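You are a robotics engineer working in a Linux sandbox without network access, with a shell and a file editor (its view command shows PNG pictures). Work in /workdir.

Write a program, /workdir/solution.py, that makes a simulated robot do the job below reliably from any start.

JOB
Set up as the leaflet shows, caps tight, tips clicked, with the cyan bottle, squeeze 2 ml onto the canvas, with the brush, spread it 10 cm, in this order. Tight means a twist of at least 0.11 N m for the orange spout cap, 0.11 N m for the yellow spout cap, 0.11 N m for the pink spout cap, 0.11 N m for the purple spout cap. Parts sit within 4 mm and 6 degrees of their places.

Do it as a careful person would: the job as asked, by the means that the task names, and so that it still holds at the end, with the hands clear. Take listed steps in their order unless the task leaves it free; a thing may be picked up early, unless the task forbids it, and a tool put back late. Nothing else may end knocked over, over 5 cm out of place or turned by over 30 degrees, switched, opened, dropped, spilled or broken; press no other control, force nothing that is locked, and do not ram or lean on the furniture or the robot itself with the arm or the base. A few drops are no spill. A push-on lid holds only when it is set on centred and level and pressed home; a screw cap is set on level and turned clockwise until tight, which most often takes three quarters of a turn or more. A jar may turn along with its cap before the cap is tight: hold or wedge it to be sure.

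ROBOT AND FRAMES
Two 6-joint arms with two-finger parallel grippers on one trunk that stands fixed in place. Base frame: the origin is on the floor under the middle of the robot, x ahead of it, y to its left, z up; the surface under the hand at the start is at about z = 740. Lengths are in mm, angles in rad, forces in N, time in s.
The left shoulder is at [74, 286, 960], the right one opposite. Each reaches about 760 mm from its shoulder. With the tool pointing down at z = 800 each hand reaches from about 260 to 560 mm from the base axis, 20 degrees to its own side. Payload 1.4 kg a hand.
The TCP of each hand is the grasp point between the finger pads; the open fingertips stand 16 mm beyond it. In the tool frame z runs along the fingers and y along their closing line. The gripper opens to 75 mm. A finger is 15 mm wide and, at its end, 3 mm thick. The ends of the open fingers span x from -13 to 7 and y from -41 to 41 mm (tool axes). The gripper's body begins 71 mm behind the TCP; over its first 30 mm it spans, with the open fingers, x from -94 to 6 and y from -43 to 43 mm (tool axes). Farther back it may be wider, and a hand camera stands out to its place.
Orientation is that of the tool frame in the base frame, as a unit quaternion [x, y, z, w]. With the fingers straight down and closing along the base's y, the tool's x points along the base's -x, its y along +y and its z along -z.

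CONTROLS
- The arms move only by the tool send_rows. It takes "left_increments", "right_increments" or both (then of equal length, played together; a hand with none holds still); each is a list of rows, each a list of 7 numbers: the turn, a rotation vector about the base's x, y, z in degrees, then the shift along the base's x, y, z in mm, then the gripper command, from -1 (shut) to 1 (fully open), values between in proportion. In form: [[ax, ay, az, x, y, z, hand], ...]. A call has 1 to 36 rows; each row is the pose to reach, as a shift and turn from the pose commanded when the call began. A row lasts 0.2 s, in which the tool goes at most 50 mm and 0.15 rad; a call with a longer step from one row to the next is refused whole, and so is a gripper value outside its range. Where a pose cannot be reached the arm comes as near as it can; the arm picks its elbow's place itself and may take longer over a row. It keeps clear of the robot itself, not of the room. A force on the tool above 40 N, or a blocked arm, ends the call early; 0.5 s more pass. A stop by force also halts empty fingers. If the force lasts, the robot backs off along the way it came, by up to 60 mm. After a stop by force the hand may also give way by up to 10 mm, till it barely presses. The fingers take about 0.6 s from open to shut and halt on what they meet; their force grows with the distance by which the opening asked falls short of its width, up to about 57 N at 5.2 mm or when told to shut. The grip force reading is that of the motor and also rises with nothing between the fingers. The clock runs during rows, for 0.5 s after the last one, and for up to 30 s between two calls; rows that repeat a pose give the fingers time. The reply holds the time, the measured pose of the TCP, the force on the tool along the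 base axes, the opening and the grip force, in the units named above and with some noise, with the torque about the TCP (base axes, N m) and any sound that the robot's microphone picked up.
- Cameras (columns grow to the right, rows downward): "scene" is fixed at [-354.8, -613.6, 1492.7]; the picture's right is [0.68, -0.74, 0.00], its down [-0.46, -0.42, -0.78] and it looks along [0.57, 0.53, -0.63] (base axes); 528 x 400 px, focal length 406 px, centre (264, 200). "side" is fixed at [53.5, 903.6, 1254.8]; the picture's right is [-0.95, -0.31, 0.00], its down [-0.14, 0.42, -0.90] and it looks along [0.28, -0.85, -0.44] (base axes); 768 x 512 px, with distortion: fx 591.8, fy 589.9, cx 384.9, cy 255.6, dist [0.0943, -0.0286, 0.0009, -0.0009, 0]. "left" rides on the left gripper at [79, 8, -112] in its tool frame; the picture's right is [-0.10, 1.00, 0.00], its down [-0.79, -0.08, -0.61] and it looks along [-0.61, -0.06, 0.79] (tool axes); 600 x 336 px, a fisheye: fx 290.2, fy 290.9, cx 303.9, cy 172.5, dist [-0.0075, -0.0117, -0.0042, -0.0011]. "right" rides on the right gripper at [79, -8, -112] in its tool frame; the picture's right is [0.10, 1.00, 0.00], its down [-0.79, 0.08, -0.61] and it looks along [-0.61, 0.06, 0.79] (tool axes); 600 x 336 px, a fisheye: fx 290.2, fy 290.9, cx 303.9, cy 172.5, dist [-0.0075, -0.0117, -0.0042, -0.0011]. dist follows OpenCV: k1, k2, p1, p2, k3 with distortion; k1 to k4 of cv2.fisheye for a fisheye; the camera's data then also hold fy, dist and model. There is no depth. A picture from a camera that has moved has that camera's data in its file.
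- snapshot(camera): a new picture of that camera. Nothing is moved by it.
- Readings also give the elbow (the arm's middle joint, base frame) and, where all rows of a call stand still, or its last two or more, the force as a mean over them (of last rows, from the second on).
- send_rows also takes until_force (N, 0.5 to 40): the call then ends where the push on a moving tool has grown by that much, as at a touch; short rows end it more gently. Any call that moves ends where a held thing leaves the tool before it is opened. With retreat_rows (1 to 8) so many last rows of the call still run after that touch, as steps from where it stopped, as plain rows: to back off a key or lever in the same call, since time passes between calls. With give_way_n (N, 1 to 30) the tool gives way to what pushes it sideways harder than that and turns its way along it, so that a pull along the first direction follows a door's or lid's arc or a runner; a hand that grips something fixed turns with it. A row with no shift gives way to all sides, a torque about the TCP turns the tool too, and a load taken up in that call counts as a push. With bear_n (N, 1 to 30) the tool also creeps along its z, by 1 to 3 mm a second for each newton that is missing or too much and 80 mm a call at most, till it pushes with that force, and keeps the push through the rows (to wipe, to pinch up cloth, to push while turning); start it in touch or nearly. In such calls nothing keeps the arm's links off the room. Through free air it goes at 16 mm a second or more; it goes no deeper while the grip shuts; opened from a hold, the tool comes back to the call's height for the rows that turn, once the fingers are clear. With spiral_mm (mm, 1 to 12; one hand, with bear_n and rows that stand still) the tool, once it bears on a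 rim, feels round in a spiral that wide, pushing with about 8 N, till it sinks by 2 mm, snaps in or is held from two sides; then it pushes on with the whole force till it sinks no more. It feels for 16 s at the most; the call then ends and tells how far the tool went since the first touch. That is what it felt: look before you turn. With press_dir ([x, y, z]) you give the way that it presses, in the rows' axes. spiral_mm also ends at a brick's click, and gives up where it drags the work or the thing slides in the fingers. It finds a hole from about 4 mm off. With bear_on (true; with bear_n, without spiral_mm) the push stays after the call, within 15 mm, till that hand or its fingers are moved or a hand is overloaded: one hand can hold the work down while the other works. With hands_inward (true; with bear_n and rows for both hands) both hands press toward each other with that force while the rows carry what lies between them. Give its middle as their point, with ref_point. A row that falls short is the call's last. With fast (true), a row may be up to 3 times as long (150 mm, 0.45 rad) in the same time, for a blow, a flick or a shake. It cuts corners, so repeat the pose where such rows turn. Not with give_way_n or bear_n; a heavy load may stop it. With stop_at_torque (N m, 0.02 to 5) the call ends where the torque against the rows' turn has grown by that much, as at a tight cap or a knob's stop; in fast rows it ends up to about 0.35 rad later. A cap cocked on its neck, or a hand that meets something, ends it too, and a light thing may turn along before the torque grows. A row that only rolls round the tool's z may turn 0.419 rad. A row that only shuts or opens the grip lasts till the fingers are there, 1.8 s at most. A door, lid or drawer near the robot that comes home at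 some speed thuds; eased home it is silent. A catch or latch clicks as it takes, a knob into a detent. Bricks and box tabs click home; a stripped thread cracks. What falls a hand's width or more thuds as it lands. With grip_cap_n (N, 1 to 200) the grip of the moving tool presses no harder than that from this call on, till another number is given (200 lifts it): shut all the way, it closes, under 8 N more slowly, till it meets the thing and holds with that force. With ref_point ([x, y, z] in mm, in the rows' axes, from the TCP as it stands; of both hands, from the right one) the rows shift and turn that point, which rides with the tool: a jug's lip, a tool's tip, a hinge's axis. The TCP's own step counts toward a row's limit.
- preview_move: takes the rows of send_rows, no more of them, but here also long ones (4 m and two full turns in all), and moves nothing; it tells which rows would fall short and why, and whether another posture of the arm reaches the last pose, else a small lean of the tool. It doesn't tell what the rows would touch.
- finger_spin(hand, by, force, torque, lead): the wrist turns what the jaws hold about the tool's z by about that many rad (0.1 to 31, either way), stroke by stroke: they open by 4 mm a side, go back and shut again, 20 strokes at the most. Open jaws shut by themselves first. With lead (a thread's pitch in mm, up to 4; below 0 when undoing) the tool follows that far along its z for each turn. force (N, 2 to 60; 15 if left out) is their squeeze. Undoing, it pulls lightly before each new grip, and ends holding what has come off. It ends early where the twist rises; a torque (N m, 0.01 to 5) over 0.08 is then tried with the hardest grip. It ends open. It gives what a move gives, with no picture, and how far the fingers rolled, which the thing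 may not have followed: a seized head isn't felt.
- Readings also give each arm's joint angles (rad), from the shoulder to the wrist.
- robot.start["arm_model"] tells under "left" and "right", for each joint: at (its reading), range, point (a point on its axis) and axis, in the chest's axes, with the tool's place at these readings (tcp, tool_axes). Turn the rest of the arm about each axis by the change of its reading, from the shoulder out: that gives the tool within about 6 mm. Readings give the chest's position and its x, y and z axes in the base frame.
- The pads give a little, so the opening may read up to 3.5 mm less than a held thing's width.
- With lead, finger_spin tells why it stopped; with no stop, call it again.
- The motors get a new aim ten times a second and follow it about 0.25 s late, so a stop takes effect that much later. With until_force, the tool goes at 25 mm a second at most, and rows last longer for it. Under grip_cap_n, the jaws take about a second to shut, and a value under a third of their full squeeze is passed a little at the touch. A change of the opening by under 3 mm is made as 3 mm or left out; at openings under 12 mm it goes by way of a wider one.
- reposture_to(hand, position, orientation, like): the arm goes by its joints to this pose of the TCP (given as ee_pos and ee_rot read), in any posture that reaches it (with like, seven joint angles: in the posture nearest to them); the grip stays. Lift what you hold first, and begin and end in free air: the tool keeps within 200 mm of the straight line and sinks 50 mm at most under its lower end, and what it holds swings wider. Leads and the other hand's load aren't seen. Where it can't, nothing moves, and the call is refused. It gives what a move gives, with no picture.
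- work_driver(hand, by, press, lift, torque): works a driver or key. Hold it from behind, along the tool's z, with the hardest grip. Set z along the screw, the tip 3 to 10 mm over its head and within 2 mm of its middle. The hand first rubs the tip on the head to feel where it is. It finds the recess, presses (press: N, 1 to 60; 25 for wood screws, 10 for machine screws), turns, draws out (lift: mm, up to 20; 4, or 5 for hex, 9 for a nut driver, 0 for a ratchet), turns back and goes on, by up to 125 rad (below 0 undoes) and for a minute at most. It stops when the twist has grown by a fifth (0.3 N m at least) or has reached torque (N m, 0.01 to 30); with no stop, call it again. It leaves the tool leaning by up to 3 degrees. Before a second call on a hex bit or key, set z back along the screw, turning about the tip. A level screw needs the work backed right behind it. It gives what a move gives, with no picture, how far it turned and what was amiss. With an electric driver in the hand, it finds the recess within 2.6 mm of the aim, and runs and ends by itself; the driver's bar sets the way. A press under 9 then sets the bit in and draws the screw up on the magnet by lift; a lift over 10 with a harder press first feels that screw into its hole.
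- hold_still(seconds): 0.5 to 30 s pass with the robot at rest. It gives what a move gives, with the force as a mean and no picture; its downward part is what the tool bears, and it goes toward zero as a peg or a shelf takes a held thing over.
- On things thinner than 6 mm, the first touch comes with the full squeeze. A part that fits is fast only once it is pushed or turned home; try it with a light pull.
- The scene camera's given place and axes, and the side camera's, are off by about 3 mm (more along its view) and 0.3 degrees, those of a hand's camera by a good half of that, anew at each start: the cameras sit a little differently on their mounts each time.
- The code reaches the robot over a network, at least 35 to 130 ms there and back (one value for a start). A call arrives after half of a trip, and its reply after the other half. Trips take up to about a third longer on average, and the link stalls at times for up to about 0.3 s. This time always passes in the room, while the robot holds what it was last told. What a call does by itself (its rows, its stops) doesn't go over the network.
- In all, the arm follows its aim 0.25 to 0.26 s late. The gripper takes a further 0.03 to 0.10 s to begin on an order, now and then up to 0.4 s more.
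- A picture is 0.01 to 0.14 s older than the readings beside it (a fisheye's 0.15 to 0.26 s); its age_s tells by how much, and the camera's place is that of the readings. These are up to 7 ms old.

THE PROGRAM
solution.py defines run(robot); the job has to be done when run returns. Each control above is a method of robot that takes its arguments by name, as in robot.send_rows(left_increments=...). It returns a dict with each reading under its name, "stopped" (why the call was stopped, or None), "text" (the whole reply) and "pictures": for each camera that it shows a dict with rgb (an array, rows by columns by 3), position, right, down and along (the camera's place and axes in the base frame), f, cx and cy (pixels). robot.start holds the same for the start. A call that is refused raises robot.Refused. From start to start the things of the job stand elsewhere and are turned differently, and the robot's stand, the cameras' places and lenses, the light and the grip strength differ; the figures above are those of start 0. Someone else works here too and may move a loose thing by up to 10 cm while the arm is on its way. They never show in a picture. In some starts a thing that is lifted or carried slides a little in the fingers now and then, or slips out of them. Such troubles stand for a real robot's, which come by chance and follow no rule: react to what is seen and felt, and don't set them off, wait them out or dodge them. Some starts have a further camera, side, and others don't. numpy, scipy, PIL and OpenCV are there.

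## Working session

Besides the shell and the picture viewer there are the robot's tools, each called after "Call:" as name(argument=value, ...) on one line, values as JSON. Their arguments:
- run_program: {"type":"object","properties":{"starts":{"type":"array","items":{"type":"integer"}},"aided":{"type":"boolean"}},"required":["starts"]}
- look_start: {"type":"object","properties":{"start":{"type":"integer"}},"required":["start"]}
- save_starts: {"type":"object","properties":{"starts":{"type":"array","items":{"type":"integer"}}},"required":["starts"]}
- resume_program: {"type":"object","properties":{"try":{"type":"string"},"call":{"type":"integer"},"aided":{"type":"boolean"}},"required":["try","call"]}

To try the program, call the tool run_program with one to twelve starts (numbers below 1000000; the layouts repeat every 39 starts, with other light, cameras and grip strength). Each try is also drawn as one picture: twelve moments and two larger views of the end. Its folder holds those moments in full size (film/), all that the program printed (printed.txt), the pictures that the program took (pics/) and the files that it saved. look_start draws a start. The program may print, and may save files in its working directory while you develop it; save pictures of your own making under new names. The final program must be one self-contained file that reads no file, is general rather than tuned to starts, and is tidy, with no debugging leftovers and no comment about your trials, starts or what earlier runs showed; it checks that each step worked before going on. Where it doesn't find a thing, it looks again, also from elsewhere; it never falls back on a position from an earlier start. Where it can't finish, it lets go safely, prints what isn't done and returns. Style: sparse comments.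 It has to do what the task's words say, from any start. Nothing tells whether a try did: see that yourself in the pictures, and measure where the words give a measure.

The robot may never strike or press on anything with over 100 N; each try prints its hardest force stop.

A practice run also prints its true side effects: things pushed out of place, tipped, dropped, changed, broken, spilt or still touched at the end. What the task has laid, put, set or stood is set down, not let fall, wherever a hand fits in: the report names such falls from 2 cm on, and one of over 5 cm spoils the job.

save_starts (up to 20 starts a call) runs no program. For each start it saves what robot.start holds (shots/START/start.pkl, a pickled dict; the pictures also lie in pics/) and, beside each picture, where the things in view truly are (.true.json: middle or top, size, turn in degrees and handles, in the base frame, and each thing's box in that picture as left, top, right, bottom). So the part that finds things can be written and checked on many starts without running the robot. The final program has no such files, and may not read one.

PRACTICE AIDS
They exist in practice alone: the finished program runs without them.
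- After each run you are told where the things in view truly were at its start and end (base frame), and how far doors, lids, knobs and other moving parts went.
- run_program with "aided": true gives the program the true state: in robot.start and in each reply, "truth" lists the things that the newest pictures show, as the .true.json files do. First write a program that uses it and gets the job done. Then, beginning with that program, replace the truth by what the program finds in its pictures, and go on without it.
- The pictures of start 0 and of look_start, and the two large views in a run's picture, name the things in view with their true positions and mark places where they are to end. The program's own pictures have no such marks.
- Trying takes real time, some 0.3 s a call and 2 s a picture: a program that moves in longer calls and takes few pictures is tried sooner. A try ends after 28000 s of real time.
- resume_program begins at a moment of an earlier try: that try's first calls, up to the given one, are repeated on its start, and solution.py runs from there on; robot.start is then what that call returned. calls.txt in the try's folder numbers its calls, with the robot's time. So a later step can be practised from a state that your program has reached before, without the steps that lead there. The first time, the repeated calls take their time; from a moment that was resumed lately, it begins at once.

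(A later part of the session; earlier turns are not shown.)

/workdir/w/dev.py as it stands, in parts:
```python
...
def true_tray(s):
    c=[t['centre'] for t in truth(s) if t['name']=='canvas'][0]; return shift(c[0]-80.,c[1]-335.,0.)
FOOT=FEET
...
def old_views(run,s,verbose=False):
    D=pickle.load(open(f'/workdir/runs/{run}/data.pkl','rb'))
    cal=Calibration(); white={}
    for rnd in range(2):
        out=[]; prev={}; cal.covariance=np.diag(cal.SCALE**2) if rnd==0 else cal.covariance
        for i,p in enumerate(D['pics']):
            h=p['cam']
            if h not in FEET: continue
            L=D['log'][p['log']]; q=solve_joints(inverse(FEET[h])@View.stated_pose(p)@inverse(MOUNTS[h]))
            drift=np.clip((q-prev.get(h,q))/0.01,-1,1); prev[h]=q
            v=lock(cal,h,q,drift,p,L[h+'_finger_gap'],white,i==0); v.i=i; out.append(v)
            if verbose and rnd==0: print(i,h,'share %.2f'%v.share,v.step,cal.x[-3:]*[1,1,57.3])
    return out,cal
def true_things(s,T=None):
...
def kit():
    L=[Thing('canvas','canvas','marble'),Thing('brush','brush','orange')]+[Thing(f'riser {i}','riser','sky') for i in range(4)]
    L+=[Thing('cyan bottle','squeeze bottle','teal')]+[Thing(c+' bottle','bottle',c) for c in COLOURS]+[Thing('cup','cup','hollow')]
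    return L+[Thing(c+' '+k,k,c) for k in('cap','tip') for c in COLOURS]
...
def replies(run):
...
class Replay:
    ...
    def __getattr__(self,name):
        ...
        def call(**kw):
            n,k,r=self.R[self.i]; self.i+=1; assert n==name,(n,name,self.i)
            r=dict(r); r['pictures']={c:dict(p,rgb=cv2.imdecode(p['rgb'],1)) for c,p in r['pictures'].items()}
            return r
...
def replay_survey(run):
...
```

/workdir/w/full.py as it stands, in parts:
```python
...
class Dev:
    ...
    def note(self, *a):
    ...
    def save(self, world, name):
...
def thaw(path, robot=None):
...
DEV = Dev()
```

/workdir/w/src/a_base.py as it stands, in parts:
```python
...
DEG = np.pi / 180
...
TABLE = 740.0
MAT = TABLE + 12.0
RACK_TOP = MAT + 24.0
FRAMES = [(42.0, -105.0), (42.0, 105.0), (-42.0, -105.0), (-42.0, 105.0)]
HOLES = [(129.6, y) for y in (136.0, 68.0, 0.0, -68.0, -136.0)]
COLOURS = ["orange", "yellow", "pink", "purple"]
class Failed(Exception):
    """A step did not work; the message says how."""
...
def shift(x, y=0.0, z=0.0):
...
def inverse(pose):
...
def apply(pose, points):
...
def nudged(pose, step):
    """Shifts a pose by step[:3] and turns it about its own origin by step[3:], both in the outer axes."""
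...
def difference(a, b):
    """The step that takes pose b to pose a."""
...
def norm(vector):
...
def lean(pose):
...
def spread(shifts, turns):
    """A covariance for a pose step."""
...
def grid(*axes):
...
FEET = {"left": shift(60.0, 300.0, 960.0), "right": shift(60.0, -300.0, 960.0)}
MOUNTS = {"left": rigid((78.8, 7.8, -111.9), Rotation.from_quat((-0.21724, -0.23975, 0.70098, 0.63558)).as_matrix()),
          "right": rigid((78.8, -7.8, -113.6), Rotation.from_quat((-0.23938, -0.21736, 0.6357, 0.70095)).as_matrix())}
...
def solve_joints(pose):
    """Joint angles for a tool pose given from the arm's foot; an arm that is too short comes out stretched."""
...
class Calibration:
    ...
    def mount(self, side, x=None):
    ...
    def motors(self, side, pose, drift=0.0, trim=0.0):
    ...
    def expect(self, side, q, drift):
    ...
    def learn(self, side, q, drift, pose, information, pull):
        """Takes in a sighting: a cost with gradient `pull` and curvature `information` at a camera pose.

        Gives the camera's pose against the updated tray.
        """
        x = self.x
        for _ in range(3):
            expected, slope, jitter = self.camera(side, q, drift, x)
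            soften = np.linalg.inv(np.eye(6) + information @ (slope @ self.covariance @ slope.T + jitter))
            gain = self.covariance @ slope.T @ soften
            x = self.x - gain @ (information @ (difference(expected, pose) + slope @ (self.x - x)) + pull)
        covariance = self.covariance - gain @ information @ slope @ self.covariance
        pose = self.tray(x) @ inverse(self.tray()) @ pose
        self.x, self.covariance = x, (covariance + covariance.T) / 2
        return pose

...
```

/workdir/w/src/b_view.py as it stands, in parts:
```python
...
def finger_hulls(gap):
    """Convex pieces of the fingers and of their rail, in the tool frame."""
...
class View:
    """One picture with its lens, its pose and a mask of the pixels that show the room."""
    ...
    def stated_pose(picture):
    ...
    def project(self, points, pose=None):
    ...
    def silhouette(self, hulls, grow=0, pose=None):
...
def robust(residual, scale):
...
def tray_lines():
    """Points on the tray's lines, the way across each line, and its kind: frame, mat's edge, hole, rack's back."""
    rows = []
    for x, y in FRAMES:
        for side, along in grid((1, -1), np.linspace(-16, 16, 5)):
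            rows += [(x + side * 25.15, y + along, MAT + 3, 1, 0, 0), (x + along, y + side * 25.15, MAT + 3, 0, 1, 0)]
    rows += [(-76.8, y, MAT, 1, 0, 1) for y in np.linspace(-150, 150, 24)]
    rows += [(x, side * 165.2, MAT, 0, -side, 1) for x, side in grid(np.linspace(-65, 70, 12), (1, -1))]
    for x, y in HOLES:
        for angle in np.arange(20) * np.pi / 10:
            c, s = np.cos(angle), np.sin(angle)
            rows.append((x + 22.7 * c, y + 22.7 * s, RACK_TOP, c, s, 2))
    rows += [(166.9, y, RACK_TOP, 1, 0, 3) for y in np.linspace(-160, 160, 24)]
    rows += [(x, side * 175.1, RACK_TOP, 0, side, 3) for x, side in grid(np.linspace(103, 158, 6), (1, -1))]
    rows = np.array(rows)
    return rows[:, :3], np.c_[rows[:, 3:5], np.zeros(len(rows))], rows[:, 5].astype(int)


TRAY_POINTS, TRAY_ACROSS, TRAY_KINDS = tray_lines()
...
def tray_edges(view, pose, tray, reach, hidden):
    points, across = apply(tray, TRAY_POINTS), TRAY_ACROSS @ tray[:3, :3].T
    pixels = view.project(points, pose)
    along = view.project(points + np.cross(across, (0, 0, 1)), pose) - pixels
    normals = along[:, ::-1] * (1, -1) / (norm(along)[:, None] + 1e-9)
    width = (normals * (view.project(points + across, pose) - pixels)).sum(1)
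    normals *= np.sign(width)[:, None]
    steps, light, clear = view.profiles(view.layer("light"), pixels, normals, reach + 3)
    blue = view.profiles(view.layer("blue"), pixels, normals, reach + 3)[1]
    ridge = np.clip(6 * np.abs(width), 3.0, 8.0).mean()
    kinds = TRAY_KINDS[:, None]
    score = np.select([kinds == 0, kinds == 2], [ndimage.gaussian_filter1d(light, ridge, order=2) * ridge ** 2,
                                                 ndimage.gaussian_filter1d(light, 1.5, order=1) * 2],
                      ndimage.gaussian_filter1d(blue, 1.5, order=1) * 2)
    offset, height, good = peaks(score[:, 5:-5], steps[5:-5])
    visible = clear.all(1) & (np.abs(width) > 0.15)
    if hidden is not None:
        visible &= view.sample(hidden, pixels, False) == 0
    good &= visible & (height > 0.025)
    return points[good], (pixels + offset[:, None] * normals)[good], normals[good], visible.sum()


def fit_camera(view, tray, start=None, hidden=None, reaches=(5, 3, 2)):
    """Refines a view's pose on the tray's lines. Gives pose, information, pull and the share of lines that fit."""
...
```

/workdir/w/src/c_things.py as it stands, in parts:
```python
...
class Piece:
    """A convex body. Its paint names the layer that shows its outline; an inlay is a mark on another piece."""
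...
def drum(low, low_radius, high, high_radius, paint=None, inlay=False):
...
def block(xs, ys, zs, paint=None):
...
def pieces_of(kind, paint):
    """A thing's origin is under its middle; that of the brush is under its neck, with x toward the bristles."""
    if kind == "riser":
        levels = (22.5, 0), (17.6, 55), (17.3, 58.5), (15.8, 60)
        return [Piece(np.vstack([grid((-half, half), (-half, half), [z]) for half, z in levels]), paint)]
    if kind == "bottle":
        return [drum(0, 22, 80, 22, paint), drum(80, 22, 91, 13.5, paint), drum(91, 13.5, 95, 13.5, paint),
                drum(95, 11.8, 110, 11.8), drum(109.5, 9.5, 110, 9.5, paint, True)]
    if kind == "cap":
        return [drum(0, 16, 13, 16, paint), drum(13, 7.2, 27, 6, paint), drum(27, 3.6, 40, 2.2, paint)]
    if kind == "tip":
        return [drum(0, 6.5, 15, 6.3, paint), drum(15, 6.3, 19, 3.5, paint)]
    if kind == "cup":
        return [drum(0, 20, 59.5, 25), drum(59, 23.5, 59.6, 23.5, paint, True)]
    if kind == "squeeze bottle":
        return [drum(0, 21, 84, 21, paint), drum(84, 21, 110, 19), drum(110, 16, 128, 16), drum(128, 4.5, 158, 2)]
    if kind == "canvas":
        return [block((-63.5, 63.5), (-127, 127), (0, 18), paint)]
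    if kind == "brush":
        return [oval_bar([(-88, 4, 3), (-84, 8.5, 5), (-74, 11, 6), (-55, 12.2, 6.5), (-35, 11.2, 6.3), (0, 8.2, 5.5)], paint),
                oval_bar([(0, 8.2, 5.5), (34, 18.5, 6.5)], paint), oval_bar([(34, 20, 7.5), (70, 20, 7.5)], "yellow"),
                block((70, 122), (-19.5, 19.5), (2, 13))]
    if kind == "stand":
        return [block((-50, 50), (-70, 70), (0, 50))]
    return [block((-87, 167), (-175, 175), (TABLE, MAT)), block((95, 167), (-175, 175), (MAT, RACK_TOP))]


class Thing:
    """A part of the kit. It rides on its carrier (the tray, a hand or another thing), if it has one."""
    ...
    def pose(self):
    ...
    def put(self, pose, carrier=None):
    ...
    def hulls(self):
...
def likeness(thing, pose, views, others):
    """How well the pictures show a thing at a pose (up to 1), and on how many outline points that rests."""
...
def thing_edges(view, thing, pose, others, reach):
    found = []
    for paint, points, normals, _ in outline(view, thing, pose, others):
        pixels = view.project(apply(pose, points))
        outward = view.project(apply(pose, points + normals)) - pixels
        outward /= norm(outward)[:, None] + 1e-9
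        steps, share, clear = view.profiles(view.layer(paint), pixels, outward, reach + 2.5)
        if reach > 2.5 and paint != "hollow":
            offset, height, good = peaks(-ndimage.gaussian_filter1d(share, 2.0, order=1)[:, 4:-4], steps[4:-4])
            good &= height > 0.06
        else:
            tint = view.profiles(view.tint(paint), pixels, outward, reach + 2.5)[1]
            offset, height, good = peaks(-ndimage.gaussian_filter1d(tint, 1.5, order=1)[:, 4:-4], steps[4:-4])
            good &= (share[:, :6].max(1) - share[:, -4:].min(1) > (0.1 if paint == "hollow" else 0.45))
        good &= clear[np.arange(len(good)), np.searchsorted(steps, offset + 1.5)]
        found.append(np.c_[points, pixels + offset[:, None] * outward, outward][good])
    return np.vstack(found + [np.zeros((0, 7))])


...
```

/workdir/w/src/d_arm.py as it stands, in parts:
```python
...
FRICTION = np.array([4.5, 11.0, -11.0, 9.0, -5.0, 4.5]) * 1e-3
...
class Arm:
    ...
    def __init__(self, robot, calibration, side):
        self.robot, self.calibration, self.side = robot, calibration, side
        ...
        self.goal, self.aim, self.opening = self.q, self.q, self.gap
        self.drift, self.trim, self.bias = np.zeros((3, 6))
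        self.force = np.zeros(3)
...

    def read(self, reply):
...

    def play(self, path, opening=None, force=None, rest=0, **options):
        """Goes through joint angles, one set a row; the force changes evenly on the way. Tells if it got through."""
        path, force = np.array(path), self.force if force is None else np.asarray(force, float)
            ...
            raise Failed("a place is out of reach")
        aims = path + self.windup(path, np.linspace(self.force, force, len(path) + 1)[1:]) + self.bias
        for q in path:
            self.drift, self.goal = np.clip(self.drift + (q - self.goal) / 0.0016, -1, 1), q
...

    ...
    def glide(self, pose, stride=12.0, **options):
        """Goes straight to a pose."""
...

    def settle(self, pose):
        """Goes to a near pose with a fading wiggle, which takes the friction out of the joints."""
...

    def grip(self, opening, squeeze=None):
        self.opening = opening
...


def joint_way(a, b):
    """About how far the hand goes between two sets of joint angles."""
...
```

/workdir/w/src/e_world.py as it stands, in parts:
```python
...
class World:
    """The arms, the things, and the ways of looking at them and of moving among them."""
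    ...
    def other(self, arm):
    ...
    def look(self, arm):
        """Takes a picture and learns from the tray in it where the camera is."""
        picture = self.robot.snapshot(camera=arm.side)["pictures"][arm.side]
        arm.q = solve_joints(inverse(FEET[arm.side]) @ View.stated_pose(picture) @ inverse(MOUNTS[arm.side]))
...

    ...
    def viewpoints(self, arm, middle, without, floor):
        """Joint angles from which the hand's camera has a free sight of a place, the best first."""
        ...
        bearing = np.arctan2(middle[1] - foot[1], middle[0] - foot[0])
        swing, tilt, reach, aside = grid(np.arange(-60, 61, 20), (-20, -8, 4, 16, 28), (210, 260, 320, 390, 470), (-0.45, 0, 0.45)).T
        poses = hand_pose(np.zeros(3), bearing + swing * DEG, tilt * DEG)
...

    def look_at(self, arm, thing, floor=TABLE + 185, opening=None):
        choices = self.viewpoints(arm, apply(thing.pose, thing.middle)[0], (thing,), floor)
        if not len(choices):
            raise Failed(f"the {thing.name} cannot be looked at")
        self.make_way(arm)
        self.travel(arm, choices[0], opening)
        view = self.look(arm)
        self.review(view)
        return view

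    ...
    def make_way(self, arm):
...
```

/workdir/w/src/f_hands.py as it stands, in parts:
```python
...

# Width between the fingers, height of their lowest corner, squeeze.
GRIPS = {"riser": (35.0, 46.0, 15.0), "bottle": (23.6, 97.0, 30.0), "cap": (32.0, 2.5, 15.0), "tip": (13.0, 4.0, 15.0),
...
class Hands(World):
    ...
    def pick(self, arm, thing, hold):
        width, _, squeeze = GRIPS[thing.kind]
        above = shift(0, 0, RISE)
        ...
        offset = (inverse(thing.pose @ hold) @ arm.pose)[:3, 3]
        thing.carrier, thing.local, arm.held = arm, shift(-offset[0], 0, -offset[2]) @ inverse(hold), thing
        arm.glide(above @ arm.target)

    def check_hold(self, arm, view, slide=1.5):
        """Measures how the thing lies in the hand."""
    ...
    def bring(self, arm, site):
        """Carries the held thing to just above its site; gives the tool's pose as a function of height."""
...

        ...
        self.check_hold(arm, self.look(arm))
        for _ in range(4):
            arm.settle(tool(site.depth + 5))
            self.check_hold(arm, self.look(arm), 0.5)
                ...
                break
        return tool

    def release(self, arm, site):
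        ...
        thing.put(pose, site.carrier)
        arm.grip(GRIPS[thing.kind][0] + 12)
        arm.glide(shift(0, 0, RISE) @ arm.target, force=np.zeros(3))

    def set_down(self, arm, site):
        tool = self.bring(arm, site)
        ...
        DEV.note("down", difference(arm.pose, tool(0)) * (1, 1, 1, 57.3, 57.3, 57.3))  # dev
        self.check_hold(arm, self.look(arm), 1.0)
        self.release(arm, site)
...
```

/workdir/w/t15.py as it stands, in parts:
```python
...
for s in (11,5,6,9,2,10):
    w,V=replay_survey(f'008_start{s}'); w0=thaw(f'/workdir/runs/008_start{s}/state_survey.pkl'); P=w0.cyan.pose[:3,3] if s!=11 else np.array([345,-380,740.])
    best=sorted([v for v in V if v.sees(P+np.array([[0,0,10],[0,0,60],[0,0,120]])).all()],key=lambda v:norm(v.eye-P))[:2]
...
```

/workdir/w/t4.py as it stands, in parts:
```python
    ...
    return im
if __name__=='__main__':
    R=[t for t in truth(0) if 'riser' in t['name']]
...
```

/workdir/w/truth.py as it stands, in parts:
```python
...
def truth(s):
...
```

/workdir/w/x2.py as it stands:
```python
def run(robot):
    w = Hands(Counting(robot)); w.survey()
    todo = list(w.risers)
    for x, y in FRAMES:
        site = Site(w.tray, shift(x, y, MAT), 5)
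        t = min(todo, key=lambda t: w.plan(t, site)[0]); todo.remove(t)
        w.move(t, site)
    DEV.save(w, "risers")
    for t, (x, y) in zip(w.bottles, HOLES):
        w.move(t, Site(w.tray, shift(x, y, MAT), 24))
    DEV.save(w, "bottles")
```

```bash
cd /workdir/w; cat > ba.py <<'E'
from dev import *
import copy, full
# shared parameters
TP=dict(fx=42.,fy=105.,fh=25.15,fz=755.,mx=-76.8,my=165.2,mz=752.,hx=129.6,hs=68.,hr=22.7,rz=776.,bx=166.9,by=175.1,ox=-81.,oy=-335.)
SH={'riser':dict(r0=22.5,r1=17.6,r2=17.3,r3=15.8,z3=60.),'bottle':dict(r=22.,z1=80.,r2=13.5,z2=91.,z3=95.,ri=9.5,z4=110.),
    'cap':dict(r=16.,z1=13.,r1=7.2,r2=6.,z2=27.,r3=3.6,r4=2.2,z3=40.),'tip':dict(r=6.5,r1=6.3,z1=15.,r2=3.5,z2=19.),'cup':dict(r=23.5,z=59.6),'canvas':dict(x=63.5,y=127.,z=18.)}
def tray_pts(p):
    rows=[]
    for sx,sy in ((1,-1),(1,1),(-1,-1),(-1,1)):
        x,y=sx*p['fx'],sy*p['fy']
        for side,along in grid((1,-1),np.linspace(-16,16,5)): rows+=[(x+side*p['fh'],y+along,p['fz']),(x+along,y+side*p['fh'],p['fz'])]
    rows+=[(p['mx'],y,p['mz']) for y in np.linspace(-150,150,24)]
    rows+=[(x,side*p['my'],p['mz']) for x,side in grid(np.linspace(-65,70,12),(1,-1))]
    for k in (2,1,0,-1,-2):
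        for a in np.arange(20)*np.pi/10: rows.append((p['hx']+p['hr']*np.cos(a),k*p['hs']+p['hr']*np.sin(a),p['rz']))
    rows+=[(p['bx'],y,p['rz']) for y in np.linspace(-160,160,24)]
    rows+=[(x,side*p['by'],p['rz']) for x,side in grid(np.linspace(103,158,6),(1,-1))]
    return np.array(rows)
def mk(kind,paint,p):
    if kind=='riser': return [Piece(np.vstack([grid((-h,h),(-h,h),[z]) for h,z in ((p['r0'],0),(p['r1'],55),(p['r2'],p['z3']-1.5),(p['r3'],p['z3']))]),paint)]
    if kind=='bottle': return [drum(0,p['r'],p['z1'],p['r'],paint),drum(p['z1'],p['r'],p['z2'],p['r2'],paint),drum(p['z2'],p['r2'],p['z3'],p['r2'],paint),drum(p['z3'],11.8,p['z4'],11.8),drum(p['z4']-.5,p['ri'],p['z4'],p['ri'],paint,True)]
    if kind=='cap': return [drum(0,p['r'],p['z1'],p['r'],paint),drum(p['z1'],p['r1'],p['z2'],p['r2'],paint),drum(p['z2'],p['r3'],p['z3'],p['r4'],paint)]
    if kind=='tip': return [drum(0,p['r'],p['z1'],p['r1'],paint),drum(p['z1'],p['r1'],p['z2'],p['r2'],paint)]
    if kind=='cup': return [drum(0,20,59.5,25),drum(p['z']-.6,p['r'],p['z'],p['r'],paint,True)]
    if kind=='canvas': return [Piece(grid(np.linspace(-1,1,5)*p['x'],np.linspace(-1,1,8)*p['y'],(0,p['z'])),paint)]
NAMES=[('tray',k) for k in TP]+[(kind,k) for kind in SH for k in SH[kind]]+[('grow',k) for k in ('sky','orange','yellow','pink','purple','hollow','marble','t1','t2','t3')]
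IDX={n:i for i,n in enumerate(NAMES)}; NS=len(NAMES)
P0=np.array([TP[k] if a=='tray' else 0. if a=='grow' else SH[a][k] for a,k in NAMES]); SIG=np.array([0.3 if a=='grow' else 2. for a,k in NAMES])
def sub(P,kind): return {k:P[IDX[a,k]] for a,k in NAMES if a==kind}
probes=np.diag([0.01]*3+[1e-4]*3)
def weights(piece,pts):
    V=piece.points; i,j=np.triu_indices(len(V),1); d=V[j]-V[i]; L=(d*d).sum(1)+1e-12; W=np.zeros((len(pts),len(V)))
    for n,p in enumerate(pts):
        t=np.clip(((p-V[i])*d).sum(1)/L,0,1); k=(norm(V[i]+t[:,None]*d-p)+1e-6*np.sqrt(L)).argmin(); W[n,i[k]]=1-t[k]; W[n,j[k]]+=t[k]
    return W
def rows_for(v,things,tray,P,reach):
    """list of (residual, dcam(6), dshared, thing index, dthing(6))"""
    out=[]; poses=nudged(v.pose,np.vstack([np.zeros(6),probes])); p=sub(P,'tray')
    full.TRAY_POINTS=tray_pts(p)
    hidden=v.silhouette([h for t in things for h in t.hulls() if norm(t.pose[:3,3]-v.eye)<700],2)
    pts,pix,nrm,vis=tray_edges(v,v.pose,tray,reach,hidden)
    if len(pts)>10:
        idx=cdist(pts,apply(tray,full.TRAY_POINTS)).argmin(1); R=((v.project(pts,poses)-pix)*nrm).sum(-1); S=np.zeros((len(pts),NS))
        for k in p:
            d=tray_pts(dict(p,**{k:p[k]+.01}))[idx]-full.TRAY_POINTS[idx]
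            if k in('ox','oy'): d=np.tile([.01*(k=='ox'),.01*(k=='oy'),0],(len(idx),1))
            S[:,IDX['tray',k]]=(((v.project(pts+d)-pix)*nrm).sum(-1)-R[0])/.01
        r=R[0].copy()
        for kk in (1,2,3): m=TRAY_KINDS[idx]==kk; S[m,IDX['grow','t%d'%kk]]=1; r[m]+=P[IDX['grow','t%d'%kk]]
        out.append((r,(R[1:]-R[0]).T/probes.diagonal(),S,None,None,'tray'))
    for ti,t in enumerate(things):
        if t.kind not in SH or norm(t.pose[:3,3]-v.eye)>560 or getattr(t,'skip',False): continue
        p=sub(P,t.kind); alt={k:mk(t.kind,t.paint,dict(p,**{k:p[k]+.01})) for k in p}; paints=[q.paint for q in t.pieces]
        for pi,piece in enumerate(t.pieces):
            if not paints[pi]: continue
            for q in t.pieces: q.paint=None
            piece.paint=paints[pi]; E=thing_edges(v,t,t.pose,things,reach)
            for q,c in zip(t.pieces,paints): q.paint=c
            if len(E)<3: continue
            W=weights(piece,E[:,:3]); f=lambda X,cam=None,pose=t.pose:((v.project(apply(pose,X),cam)-E[:,3:5])*E[:,5:]).sum(-1)
            R=f(E[:,:3],poses); S=np.zeros((len(E),NS))
            for k in p: S[:,IDX[t.kind,k]]=(f(E[:,:3]+W@(alt[k][pi].points-piece.points))-R[0])/.01
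            S[:,IDX['grow',t.paint]]=1; T=(f(E[:,:3],None,nudged(t.pose,probes))-R[0]).T/probes.diagonal()
            out.append((R[0]+P[IDX['grow',t.paint]],(R[1:]-R[0]).T/probes.diagonal(),S,ti,T,t.kind))
    return out
def solve(runs,P,its=(4,3,2,2)):
    for reach in its:
        Hs=np.diag(1/SIG**2); gs=(P-P0)/SIG**2; back=[]; stats={}
        for run in runs:
            V,things=run['views'],run['things']; n=6*len(V)+6*len(things); H=np.zeros((NS+n,NS+n)); g=np.zeros(NS+n)
            tray=shift(run['c'][0]+P[IDX['tray','ox']],run['c'][1]+P[IDX['tray','oy']])
            for t in things:
                if t.kind in SH: t.pieces=mk(t.kind,t.paint,sub(P,t.kind))
            for vi,v in enumerate(V):
                a=NS+6*vi; pr=np.linalg.inv(spread(4.,0.6)); H[a:a+6,a:a+6]+=pr; g[a:a+6]+=pr@difference(v.pose,v.pose0)
                for r,C,S,ti,T,kind in rows_for(v,[t for t in things] if not hasattr(v,'shown') else v.shown(things),tray,P,reach):
                    cols=np.r_[np.arange(NS),a+np.arange(6)]; J=np.c_[S,C]
                    if ti is not None: cols=np.r_[cols,NS+6*len(V)+6*ti+np.arange(6)]; J=np.c_[J,T]
                    w=robust(r,0.25*reach)/0.7**2; H[np.ix_(cols,cols)]+=J.T@(J*w[:,None]); g[cols]+=J.T@(w*r); stats.setdefault(kind,[]).extend(np.abs(r))
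            for ti,t in enumerate(things):
                a=NS+6*len(V)+6*ti; pr=np.linalg.inv(t.prior); H[a:a+6,a:a+6]+=pr; g[a:a+6]+=pr@difference(t.pose,t.pose0)
            K=np.linalg.solve(H[NS:,NS:],np.c_[H[NS:,:NS],g[NS:]]); Hs+=H[:NS,:NS]-H[:NS,NS:]@K[:,:-1]; gs=gs+g[:NS]-H[:NS,NS:]@K[:,-1]; back.append(K)
        d=-np.linalg.solve(Hs,gs); P=P+d
        for run,K in zip(runs,back):
            e=(-K[:,-1]-K[:,:-1]@d).reshape(-1,6)
            for v,s in zip(run['views'],e): v.pose=nudged(v.pose,s)
            for t,s in zip(run['things'],e[len(run['views']):]): t.put(nudged(t.pose,s))
        print(reach,{k:(len(x),round(float(np.median(x)),2)) for k,x in stats.items()},flush=True)
    sd=np.sqrt(np.linalg.inv(Hs).diagonal())
    for kind in ['tray']+list(SH)+['grow']: print(kind,' '.join('%s=%.2f(%.2f)'%(k,P[i],sd[i]) for i,(a,k) in enumerate(NAMES) if a==kind))
    return P
if __name__=='__main__':
    World.seek=lambda *a,**k: False; runs=[]
    for s in (1,2,3,4,5,6,7,8,9,10,11,12):
        w,V=replay_survey(f'008_start{s}'); c=[t['centre'] for t in truth(s) if t['name']=='canvas'][0]; A=shift(c[0]-81.,c[1]-335.,0.5)@inverse(w.tray.pose)
        things=true_things(s); w0=thaw(f'/workdir/runs/008_start{s}/state_survey.pkl')
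        for t in things: t.pose0=t.pose; t.prior=spread((.29,.29,.02),(.01,.01,.29 if t.fold<=4 else .01))
        for t in w0.things:
            if not t.lost and not any(u.kind==t.kind and u.paint==t.paint for u in things) and (s,t.kind)!=(11,'squeeze bottle'):
                u=Thing(t.name,t.kind,t.paint); u.put(A@t.pose); u.pose0=u.pose; u.prior=spread(.01,.01); u.skip=True; things.append(u)
        for v in V: v.pose=v.pose0=A@v.pose; v.cache={}
        runs.append(dict(views=V,things=things,c=c))
    class NoCache(dict):
        pass
    old=rows_for
    def rows_for(v,*a):
        r=old(v,*a); v.cache={}; return r
    P=solve(runs,P0.copy()); np.save('/workdir/w/ba_P.npy',P)
E
time python ba.py
```

```text
4 {'tray': (21208, 0.19), 'riser': (8784, 0.94), 'canvas': (2361, 1.16), 'bottle': (14118, 0.84), 'cap': (4744, 0.57), 'tip': (2996, 0.57), 'cup': (1192, 0.48)}
3 {'tray': (21341, 0.1), 'riser': (8833, 0.34), 'canvas': (2331, 0.52), 'bottle': (14233, 0.28), 'cap': (5111, 0.23), 'tip': (3057, 0.2), 'cup': (1193, 0.16)}
2 {'tray': (21511, 0.1), 'riser': (8566, 0.36), 'canvas': (2400, 0.45), 'bottle': (14222, 0.22), 'cap': (5183, 0.26), 'tip': (3081, 0.26), 'cup': (1193, 0.15)}
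2 {'tray': (21509, 0.09), 'riser': (8569, 0.29), 'canvas': (2400, 0.23), 'bottle': (14185, 0.14), 'cap': (5221, 0.21), 'tip': (3060, 0.17), 'cup': (1191, 0.15)}
tray fx=41.93(0.02) fy=105.04(0.03) fh=25.15(0.02) fz=755.09(0.07) mx=-77.13(0.09) my=165.58(0.09) mz=752.08(0.08) hx=129.83(0.05) hs=68.03(0.02) hr=23.15(0.07) rz=775.85(0.08) bx=166.88(0.20) by=176.00(0.17) ox=-81.80(0.05) oy=-335.29(0.04)
riser r0=22.38(0.07) r1=17.51(0.06) r2=17.51(0.07) r3=15.63(0.37) z3=59.24(0.13)
bottle r=22.04(0.04) z1=79.60(0.08) r2=16.42(0.35) z2=87.70(0.46) z3=88.03(0.59) ri=9.53(0.04) z4=108.47(0.06)
cap r=16.43(0.05) z1=13.74(0.11) r1=13.69(0.35) r2=7.08(0.18) z2=28.34(0.26) r3=6.54(0.13) r4=2.54(0.23) z3=37.62(0.34)
tip r=6.58(0.06) r1=6.67(0.05) z1=13.81(0.11) r2=4.59(0.39) z2=17.03(0.46)
cup r=23.65(0.14) z=58.36(0.12)
canvas x=63.32(0.17) y=126.03(0.16) z=13.36(0.17)
grow sky=-0.69(0.06) orange=-0.49(0.03) yellow=-0.52(0.03) pink=-0.36(0.03) purple=-0.79(0.03) hollow=-0.37(0.09) marble=1.00(0.09) t1=0.31(0.04) t2=-0.20(0.03) t3=-0.14(0.07)
real	2m21.994s
user	2m26.265s
sys	0m0.548s
```

```bash
cd /workdir/w; cat >> dev.py <<'E'
def views_of(run,state,skip=lambda i:False):
    """all hand views of a run, placed with the calibration of a saved state"""
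    w=thaw(f'/workdir/runs/{state}'); out=[]; gap={}
    for t in w.things: t.local=None
    for i,(n,k,r) in enumerate(replies(run)):
        for s in FEET: gap[s]=r.get(s+'_finger_gap',gap.get(s))
        if n=='snapshot' and k['camera'] in FEET and not skip(i):
            s=k['camera']; p=r['pictures'][s]; p=dict(p,rgb=cv2.imdecode(p['rgb'],1))
            q=solve_joints(inverse(FEET[s])@View.stated_pose(p)@inverse(MOUNTS[s])); pose,doubt=w.calibration.expect(s,q,0*q)
            v=View(p,pose,doubt+spread(.7,.1)); v.clear&=1-v.silhouette(finger_hulls(gap[s]),3,w.calibration.mount(s)); v.white=w.white[s]; v.side=s; v.call=i; v.gap=gap[s]; v.q=q
            f=fit_camera(v,w.tray.pose); v.share=0 if f is None else f[3]
            if v.share>0.5: v.pose=f[0]
            v.cache={}; out.append(v)
    return w,out
E
python - <<'E'
s=open('/workdir/w/ba.py').read()
a=s.index("SH={"); b=s.index("def tray_pts")
s=s[:a]+'''SH={'riser':dict(z0=0.,r0=22.5,zc=5.,fw=10.,r1=17.5,r3=15.8,z2=58.5),'bottle':dict(z0=1.,r0=21.,r=22.,z1=81.,r2=14.5,z2=90.,z3=95.,ri=9.5),
    'cap':dict(z0=0.,r=16.,z1=14.,r1=8.5,r2=6.5,z2=28.,r3=4.5,r4=2.2),'tip':dict(z0=0.,r=6.5,r1=6.5,z1=15.,r2=4.),'cup':dict(r=23.5,z=60.),'canvas':dict(x=63.5,y=127.,z=18.,z0=0.)}
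'''+s[b:]
a=s.index("def mk("); b=s.index("NAMES=")
s=s[:a]+'''def mk(kind,paint,p):
    if kind=='riser':
        rc=p['r0']+(p['r1']-p['r0'])*p['zc']/55
        return [Piece(np.vstack([grid((-h,h),(-h,h),[z]) for h,z in ((rc,p['zc']),(p['r1'],55),(p['r1']-.01,p['z2']),(p['r3'],60))]),paint)]+[
            Piece(np.vstack([grid((h-p['fw'],h),(h-p['fw'],h),[z]) for h,z in ((p['r0'],p['z0']),(rc,p['zc']))])*(sx,sy,1),paint) for sx,sy in grid((1,-1),(1,-1))]
    if kind=='bottle': return [drum(p['z0'],p['r'],p['z1'],p['r'],paint),drum(p['z1'],p['r'],p['z2'],p['r2'],paint),drum(p['z2'],p['r2'],p['z3'],p['r2'],paint),drum(p['z3'],11.8,110,11.8),drum(109.5,p['ri'],110,p['ri'],paint,True)]
    if kind=='cap': return [drum(p['z0'],p['r'],p['z1'],p['r'],paint),drum(p['z1'],p['r1'],p['z2'],p['r2'],paint),drum(p['z2'],p['r3'],40,p['r4'],paint)]
    if kind=='tip': return [drum(p['z0'],p['r'],p['z1'],p['r1'],paint),drum(p['z1'],p['r1'],18.5,p['r2'],paint)]
    if kind=='cup': return [drum(0,20,59.5,25),drum(p['z']-.6,p['r'],p['z'],p['r'],paint,True)]
    if kind=='canvas': return [Piece(grid(np.linspace(-1,1,5)*p['x'],np.linspace(-1,1,8)*p['y'],(p['z0'],p['z'])),paint)]
'''+s[b:]
s=s.replace("mz=752.","mz=753.6").replace("fz=755.","fz=756.6").replace("rz=776.","rz=777.4").replace("ox=-81.","ox=-81.8")
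a=s.index("if __name__")
s=s[:a]+'''if __name__=='__main__':
    runs=[]
    for s,run,state in [(s,f'008_start{s}','survey') for s in (3,5,7,9)]+[(s,f'012_start{s}','risers') for s in (0,1,2)]:
        w,V=views_of(run,f'{run}/state_{state}.pkl'); c=[t['centre'] for t in truth(s) if t['name']=='canvas'][0]; A=shift(c[0]-81.8,c[1]-335.3,1.6)@inverse(w.tray.pose)
        things=true_things(s); V=[v for v in V if v.share>0.6]
        for t in things: t.pose0=t.pose; t.prior=spread((.29,.29,.02),(.01,.01,.29 if t.fold<=4 else .01))
        for v in V:
            v.pose=v.pose0=A@v.pose; v.ok=[likeness(t,t.pose,[v],things)[0]>(0.3 if t.kind in('cup','tip') else .6) for t in things]; v.cache={}
            def shown(T,v=v):
                for t,o in zip(T,v.ok): t.skip=not o
                return T
            v.shown=shown
        runs.append(dict(views=V,things=things,c=c))
    old=rows_for
    def rows_for(v,*a):
        r=old(v,*a); v.cache={}; return r
    P=solve(runs,P0.copy(),(3,2,2,2)); np.save('/workdir/w/ba_P.npy',P)
    for r in runs:
        for v in r['views']: del v.shown
    pickle.dump(runs,open('/tmp/ba_runs.pkl','wb'))
'''
open('/workdir/w/ba.py','w').write(s)
E
time python ba.py
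```

```text
3 {'tray': (25427, 0.18), 'riser': (7472, 0.74), 'canvas': (3916, 1.05), 'bottle': (10571, 0.8), 'tip': (3596, 0.68), 'cup': (879, 0.58), 'cap': (6307, 0.61)}
2 {'tray': (25305, 0.13), 'riser': (7372, 0.28), 'canvas': (3980, 0.53), 'bottle': (10493, 0.2), 'tip': (3586, 0.27), 'cup': (873, 0.21), 'cap': (6361, 0.26)}
2 {'tray': (25292, 0.12), 'riser': (7347, 0.23), 'canvas': (3989, 0.26), 'bottle': (10466, 0.14), 'tip': (3612, 0.16), 'cup': (877, 0.17), 'cap': (6425, 0.18)}
2 {'tray': (25296, 0.12), 'riser': (7328, 0.22), 'canvas': (3998, 0.24), 'bottle': (10459, 0.14), 'tip': (3616, 0.16), 'cup': (878, 0.16), 'cap': (6425, 0.16)}
tray fx=41.92(0.02) fy=105.05(0.03) fh=25.22(0.01) fz=756.25(0.06) mx=-77.27(0.06) my=165.72(0.06) mz=753.63(0.06) hx=129.80(0.05) hs=68.07(0.02) hr=23.12(0.03) rz=777.20(0.06) bx=167.29(0.12) by=175.56(0.09) ox=-81.54(0.05) oy=-335.15(0.05)
riser z0=1.17(0.13) r0=22.13(0.05) zc=5.80(0.11) fw=9.24(0.10) r1=16.90(0.04) r3=15.85(0.25) z2=59.16(0.11)
bottle z0=2.13(0.07) r0=21.00(2.00) r=21.92(0.03) z1=81.24(0.06) r2=14.49(0.16) z2=90.78(0.23) z3=94.35(0.33) ri=9.36(0.03)
cap z0=0.19(0.07) r=16.06(0.03) z1=15.43(0.07) r1=7.79(0.17) r2=6.34(0.07) z2=29.60(0.11) r3=5.94(0.07) r4=1.84(0.07)
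tip z0=0.15(0.09) r=6.12(0.06) r1=6.49(0.04) z1=15.54(0.09) r2=4.45(0.10)
cup r=23.52(0.14) z=59.84(0.12)
canvas x=62.88(0.07) y=126.37(0.09) z=17.21(0.11) z0=-1.00(0.10)
grow sky=-0.09(0.04) orange=-0.40(0.02) yellow=-0.43(0.02) pink=-0.25(0.02) purple=-0.63(0.03) hollow=-0.39(0.09) marble=-0.15(0.06) t1=0.31(0.03) t2=-0.22(0.02) t3=-0.22(0.04)
real	2m35.429s
user	2m41.669s
sys	0m1.188s
```

```bash
cd /workdir/w; python - <<'E'
def edit(p,*pairs):
    s=open(p).read()
    for a,b in pairs:
        assert a in s,(p,a)
        s=s.replace(a,b)
    open(p,'w').write(s)
open('ed.py','w').write('''def edit(p,*pairs):
    p='/workdir/w/src/'+p if '/' not in p else p
    s=open(p).read()
    for pair in pairs:
        if len(pair)==2:
            a,b=pair; assert a in s,(p,a); s=s.replace(a,b)
        else:
            a,e,b=pair; i=s.index(a); j=s.index(e,i) if e else len(s); s=s[:i]+b+s[j:]
    open(p,'w').write(s)
''')
from ed import edit
edit('a_base.py',("MAT = TABLE + 12.0","MAT = TABLE + 13.7"),("RACK_TOP = MAT + 24.0","RACK_TOP = MAT + 23.6"),("(129.6, y)","(129.8, y)"))
edit('b_view.py',("25.15","25.2"),("MAT + 3,","MAT + 2.6,"),("(-76.8, y, MAT","(-77.25, y, MAT"),("side * 165.2","side * 165.7"),("22.7 * c, y + 22.7 * s","23.1 * c, y + 23.1 * s"),("(166.9, y,","(167.3, y,"),("side * 175.1","side * 175.55"),
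 ("    visible = clear.all(1) & (np.abs(width) > 0.15)","    offset -= np.array([0.0, 0.31, -0.22, -0.22])[TRAY_KINDS]\n    visible = clear.all(1) & (np.abs(width) > 0.15)"))
edit('c_things.py',('        levels = (22.5, 0)','    if kind == "cup"','''        body = Piece(np.vstack([grid((-h, h), (-h, h), [z]) for h, z in ((21.75, 5.7), (17.1, 55), (17.05, 59.2), (16, 60))]), paint)
        foot = np.vstack([grid((h - 9.4, h), (h - 9.4, h), [z]) for h, z in ((22.3, 0.9), (21.75, 5.7))])
        return [body] + [Piece(foot * (x, y, 1), paint) for x, y in grid((1, -1), (1, -1))]
    if kind == "bottle":
        return [drum(2.1, 21.9, 81.2, 21.9, paint), drum(81.2, 21.9, 90.8, 14.4, paint), drum(90.8, 14.4, 94.4, 14.2, paint),
                drum(94.4, 11.8, 110, 11.8), drum(109.5, 9.3, 110, 9.3, paint, True)]
    if kind == "cap":
        return [drum(0.2, 16, 15.3, 16, paint), drum(15.3, 7.6, 29, 6.2, paint), drum(29, 4.5, 40, 2, paint)]
    if kind == "tip":
        return [drum(0.2, 6.2, 15.5, 6.4, paint), drum(15.5, 6.4, 18.5, 4.3, paint)]
'''),("drum(59, 23.5, 59.6, 23.5, paint, True)","drum(59.3, 23.5, 59.9, 23.5, paint, True)"),
 ("block((-63.5, 63.5), (-127, 127), (0, 18), paint)","block((-63.1, 63.1), (-126.6, 126.6), (-0.5, 17.6), paint)"),
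 ("pixels + offset[:, None] * outward, outward]","pixels + (offset[:, None] + 0.35) * outward, outward]"))
edit('f_hands.py',('# Width between','TILTS =','''# Width between the fingers, height of their lowest corner, squeeze, weight.
GRIPS = {"riser": (35.5, 46.0, 25.0, 0.1), "bottle": (23.6, 97.0, 30.0, 1.0), "cap": (32.0, 2.5, 15.0, 0.0),
         "tip": (13.0, 4.0, 15.0, 0.0), "cup": (47.5, 42.0, 6.0, 0.1)}
'''),("width, _, squeeze = GRIPS","width, _, squeeze, weight = GRIPS"),
('''inverse(hold), thing
        arm.glide(above @ arm.target)
''','''inverse(hold), thing
        arm.bare_bias = arm.bias
        arm.glide(above @ arm.target, force=(0, 0, weight))
'''),
('''        arm.grip(GRIPS[thing.kind][0] + 12)
''','''        arm.grip(GRIPS[thing.kind][0] + 12)
        arm.bias = arm.bare_bias
'''),
('        for _ in range(4):\n            arm.settle(tool','        return tool','''        for _ in range(3):
            arm.settle(tool(site.depth + 5))
            self.check_hold(arm, self.look(arm), 0.5)
            miss = difference(thing.pose, site.pose)
            DEV.note("hover", miss[:3], lean(thing.pose) / DEG)  # dev
            if norm(miss[:2]) < 1.2:
                break
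'''),
('    def set_down(','        self.check_hold(arm, self.look(arm), 1.0)','''    def enter(self, arm, site, tool, radius):
        """Lowers the held thing onto the site's rim and circles there lightly, so that it drops in."""
        row = np.arange(22)
        height = np.interp(row, (-1, 6), (site.depth + 5, max(site.depth - 7, -3)))
        circle = np.interp(row, (3, 8, 16, 20), (0, 0.6, 1, 0)) * radius * np.exp(0.9j * row)
        arm.wiggle(arm.motors(tool(height, circle.real, circle.imag)), np.interp(row, (0, 16, 21), (1.2, 1.6, 0.4)))
        height = difference(arm.pose, tool(0))[2]
        DEV.note("entered", difference(arm.pose, tool(0))[:3])  # dev
        return height < site.depth - 2

    def set_down(self, arm, site):
        tool = self.bring(arm, site)
        if site.depth:
            self.enter(arm, site, tool, 1.8)
        arm.glide(tool(-3), 5.0, force=(0, 0, -1), rest=1)
        DEV.note("down", difference(arm.pose, tool(0)) * (1, 1, 1, 57.3, 57.3, 57.3))  # dev
'''))
edit('d_arm.py',('    def settle(self','    def grip(','''    def wiggle(self, path, amplitudes):
        """Goes along a path with a shake that takes the friction out of the joints."""
        shake = np.outer(np.r_[amplitudes * (-1) ** np.arange(len(path)), 0], FRICTION)
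        through = self.play(np.vstack([path, path[-1]]), shake=shake)
        self.drift = np.zeros(6)
        return through

    def settle(self, pose):
        """Comes to rest at a near pose, and learns from the miss."""
        self.drift = np.zeros(6)
        want = self.motors(pose)
        lead = int(joint_way(self.goal, want) / 10)
        path = np.vstack([np.linspace(self.goal, want, lead + 2)[1:], np.tile(want, (10, 1))])
        if self.wiggle(path, np.r_[np.zeros(lead), np.linspace(2.3, 0.5, 11)]):
            miss = difference(pose, self.pose)
            DEV.note("settle", miss * (1, 1, 1, 1000, 1000, 1000))  # dev
            if norm(miss[:3]) < 20:
                self.bias = self.bias + np.interp(norm(miss[:2]), (0.8, 2.5), (0.3, 0.8)) * (want - self.q)

'''),("force=None, rest=0, **options):\n        \"\"\"Goes through","force=None, rest=0, shake=0.0, **options):\n        \"\"\"Goes through"),("[1:]) + self.bias\n","[1:]) + self.bias + shake\n"),
("self.drift, self.trim, self.bias = np.zeros((3, 6))","self.drift, self.trim, self.bias, self.bare_bias = np.zeros((4, 6))"))
edit('e_world.py',("(-20, -8, 4, 16, 28), (210","(-20, -8, 4, 16, 28, 40), (210"),
('    def look_at(self','        self.make_way(arm)','''    def look_at(self, arm, thing, floor=TABLE + 185, opening=None):
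        """Looks at a thing from above, with the other hand if this one cannot."""
        for arm in arm, self.other(arm):
            choices = self.viewpoints(arm, apply(thing.pose, thing.middle)[0], (thing,), floor)
            if len(choices):
                break
        else:
            raise Failed(f"the {thing.name} cannot be looked at")
'''))
edit('/workdir/w/dev.py',("shift(c[0]-80.,c[1]-335.,0.)","shift(c[0]-81.6,c[1]-335.1,0.)"))
edit('/workdir/w/x2.py',("MAT), 5)","MAT), 3.3)"),("MAT), 24)","MAT), 23.6)"))
E
python build.py x2.py
```

```text
1464 lines
```

Call:
run_program(starts=[0,1,2])

```text
start 0: the program ran to its end; ended at 437 s after 197 calls; force stops 0; side effects: none; picture: runs/013_start0/film.png
truly, at the start (base frame, mm): stool riser middle [231.0, 431.0, 770.0], turned -58.0 degrees; stool riser middle [282.0, 268.0, 770.0], turned -108.0 degrees; stool riser middle [311.0, 349.0, 770.0], turned 72.0 degrees; stool riser middle [321.0, 455.0, 770.0], turned 154.0 degrees; canvas middle [460.0, 335.0, 799.0], turned -90.0 degrees; short orange bottle middle [313.0, -545.0, 795.0], turned -40.0 degrees; short yellow bottle middle [398.0, -519.0, 795.0], turned -51.0 degrees; short pink bottle middle [431.0, -245.0, 795.0], turned 34.0 degrees; short purple bottle middle [326.0, -455.0, 795.0], turned -96.0 degrees; small drip cup middle [424.0, -338.0, 770.0], turned 16.0 degrees; orange spout cap middle [219.0, -121.0, 760.0], turned 81.0 degrees; orange spout tip middle [492.0, -219.0, 749.0], turned 100.0 degrees; yellow spout cap middle [542.0, -370.0, 760.0], turned 168.0 degrees; yellow spout tip middle [536.0, -257.0, 749.0], turned 67.0 degrees; pink spout cap middle [241.0, -281.0, 760.0], turned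 160.0 degrees; pink spout tip middle [220.0, -212.0, 749.0], turned -64.0 degrees
truly, at the end (base frame, mm): stool riser middle [337.0, 104.0, 784.0], turned -90.0 degrees; stool riser middle [410.0, 104.0, 790.0], turned -90.0 degrees; stool riser middle [336.0, -106.0, 784.0], turned 0.0 degrees; stool riser middle [421.0, -106.0, 784.0], turned 0.0 degrees; canvas middle [460.0, 335.0, 799.0], turned -90.0 degrees; short orange bottle middle [455.0, 104.0, 788.0], turned -180.0 degrees; short yellow bottle middle [507.0, 67.0, 809.0], turned 19.0 degrees; short pink bottle middle [507.0, -1.0, 809.0], turned 75.0 degrees; short purple bottle middle [507.0, -69.0, 809.0], turned -35.0 degrees; small drip cup middle [424.0, -338.0, 770.0], turned 16.0 degrees; orange spout cap middle [219.0, -121.0, 760.0], turned 81.0 degrees; orange spout tip middle [492.0, -219.0, 749.0], turned 100.0 degrees; yellow spout cap middle [542.0, -370.0, 760.0], turned 168.0 degrees; yellow spout tip middle [536.0, -257.0, 749.0], turned 67.0 degrees; pink spout cap middle [241.0, -281.0, 760.0], turned 160.0 degrees; pink spout tip middle [220.0, -212.0, 749.0], turned -64.0 degrees

start 1: the program ran to its end; ended at 431 s after 193 calls; force stops 0; side effects: none; picture: runs/013_start1/film.png
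truly, at the start (base frame, mm): stool riser middle [427.0, 491.0, 770.0], turned -129.0 degrees; stool riser middle [424.0, 570.0, 770.0], turned 57.0 degrees; stool riser middle [367.0, 272.0, 770.0], turned 168.0 degrees; stool riser middle [440.0, 320.0, 770.0], turned 60.0 degrees; canvas middle [560.0, 385.0, 799.0], turned -90.0 degrees; short orange bottle middle [548.0, -437.0, 795.0], turned -68.0 degrees; short yellow bottle middle [400.0, -487.0, 795.0], turned -136.0 degrees; short pink bottle middle [364.0, -237.0, 795.0], turned -160.0 degrees; short purple bottle middle [344.0, -370.0, 795.0], turned -87.0 degrees; small drip cup middle [323.0, -457.0, 770.0], turned 76.0 degrees; orange spout cap middle [346.0, -111.0, 760.0], turned -173.0 degrees; orange spout tip middle [419.0, -281.0, 749.0], turned 124.0 degrees; yellow spout cap middle [399.0, -161.0, 760.0], turned 172.0 degrees; yellow spout tip middle [659.0, -169.0, 749.0], turned 133.0 degrees; pink spout cap middle [503.0, -207.0, 760.0], turned 29.0 degrees; pink spout tip middle [625.0, -245.0, 749.0], turned -27.0 degrees
truly, at the end (base frame, mm): stool riser middle [438.0, -56.0, 788.0], turned 179.0 degrees; stool riser middle [437.0, 154.0, 784.0], turned 0.0 degrees; stool riser middle [521.0, -56.0, 784.0], turned 180.0 degrees; stool riser middle [521.0, 154.0, 784.0], turned 89.0 degrees; canvas middle [560.0, 385.0, 799.0], turned -90.0 degrees; short orange bottle middle [608.0, 186.0, 809.0], turned -19.0 degrees; short yellow bottle middle [608.0, 118.0, 809.0], turned -86.0 degrees; short pink bottle middle [608.0, 50.0, 809.0], turned -111.0 degrees; short purple bottle middle [608.0, -18.0, 809.0], turned -13.0 degrees; small drip cup middle [323.0, -457.0, 770.0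], turned 76.0 degrees; orange spout cap middle [346.0, -111.0, 760.0], turned -173.0 degrees; orange spout tip middle [419.0, -281.0, 749.0], turned 124.0 degrees; yellow spout cap middle [399.0, -161.0, 760.0], turned 172.0 degrees; yellow spout tip middle [659.0, -169.0, 749.0], turned 133.0 degrees; pink spout cap middle [503.0, -207.0, 760.0], turned 29.0 degrees; pink spout tip middle [625.0, -245.0, 749.0], turned -27.0 degrees

start 2: the program crashed; ended at 170 s after 72 calls; force stops 0; side effects: none; picture: runs/013_start2/film.png
truly, at the start (base frame, mm): stool riser middle [383.0, 445.0, 770.0], turned 1.0 degrees; stool riser middle [398.0, 336.0, 770.0], turned 157.0 degrees; stool riser middle [374.0, 550.0, 770.0], turned 41.0 degrees; stool riser middle [491.0, 447.0, 770.0], turned 158.0 degrees; canvas middle [610.0, 435.0, 799.0], turned -90.0 degrees; short orange bottle middle [589.0, -232.0, 795.0], turned -17.0 degrees; short yellow bottle middle [686.0, -338.0, 795.0], turned 10.0 degrees; short pink bottle middle [392.0, -367.0, 795.0], turned 79.0 degrees; short purple bottle middle [343.0, -288.0, 795.0], turned 52.0 degrees; small drip cup middle [756.0, -166.0, 770.0], turned -3.0 degrees; orange spout cap middle [558.0, -390.0, 760.0], turned -116.0 degrees; orange spout tip middle [417.0, -88.0, 749.0], turned -79.0 degrees; yellow spout cap middle [479.0, -453.0, 760.0], turned 70.0 degrees; yellow spout tip middle [498.0, -272.0, 749.0], turned 165.0 degrees; pink spout cap middle [609.0, -152.0, 760.0], turned 121.0 degrees; pink spout tip middle [358.0, -103.0, 749.0], turned 170.0 degrees
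truly, at the end (base frame, mm): stool riser middle [385.0, 385.0, 770.0], turned 1.0 degrees; stool riser middle [568.0, 205.0, 787.0], turned -178.0 degrees; stool riser middle [569.0, -9.0, 791.0], turned 2.0 degrees; stool riser middle [491.0, 447.0, 770.0], turned 158.0 degrees; canvas middle [610.0, 435.0, 799.0], turned -90.0 degrees; short orange bottle middle [589.0, -232.0, 795.0], turned -17.0 degrees; short yellow bottle middle [686.0, -338.0, 795.0], turned 10.0 degrees; short pink bottle middle [392.0, -367.0, 795.0], turned 79.0 degrees; short purple bottle middle [343.0, -288.0, 795.0], turned 52.0 degrees; small drip cup middle [756.0, -166.0, 770.0], turned -3.0 degrees; orange spout cap middle [558.0, -390.0, 760.0], turned -116.0 degrees; orange spout tip middle [417.0, -88.0, 749.0], turned -79.0 degrees; yellow spout cap middle [479.0, -453.0, 760.0], turned 70.0 degrees; yellow spout tip middle [498.0, -272.0, 749.0], turned 165.0 degrees; pink spout cap middle [609.0, -152.0, 760.0], turned 121.0 degrees; pink spout tip middle [358.0, -103.0, 749.0], turned 170.0 degrees
Traceback (most recent call last):
  File "solution.py", line 1460, in run
    w.move(t, site)
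    ~~~~~~^^^^^^^^^
  File "solution.py", line 1358, in move
    self.pick(arm, thing, hold)
    ~~~~~~~~~^^^^^^^^^^^^^^^^^^
  File "solution.py", line 1271, in pick
    raise Failed(f"the {thing.name} is no longer there")
<run_path>.Failed: the riser is no longer there
```

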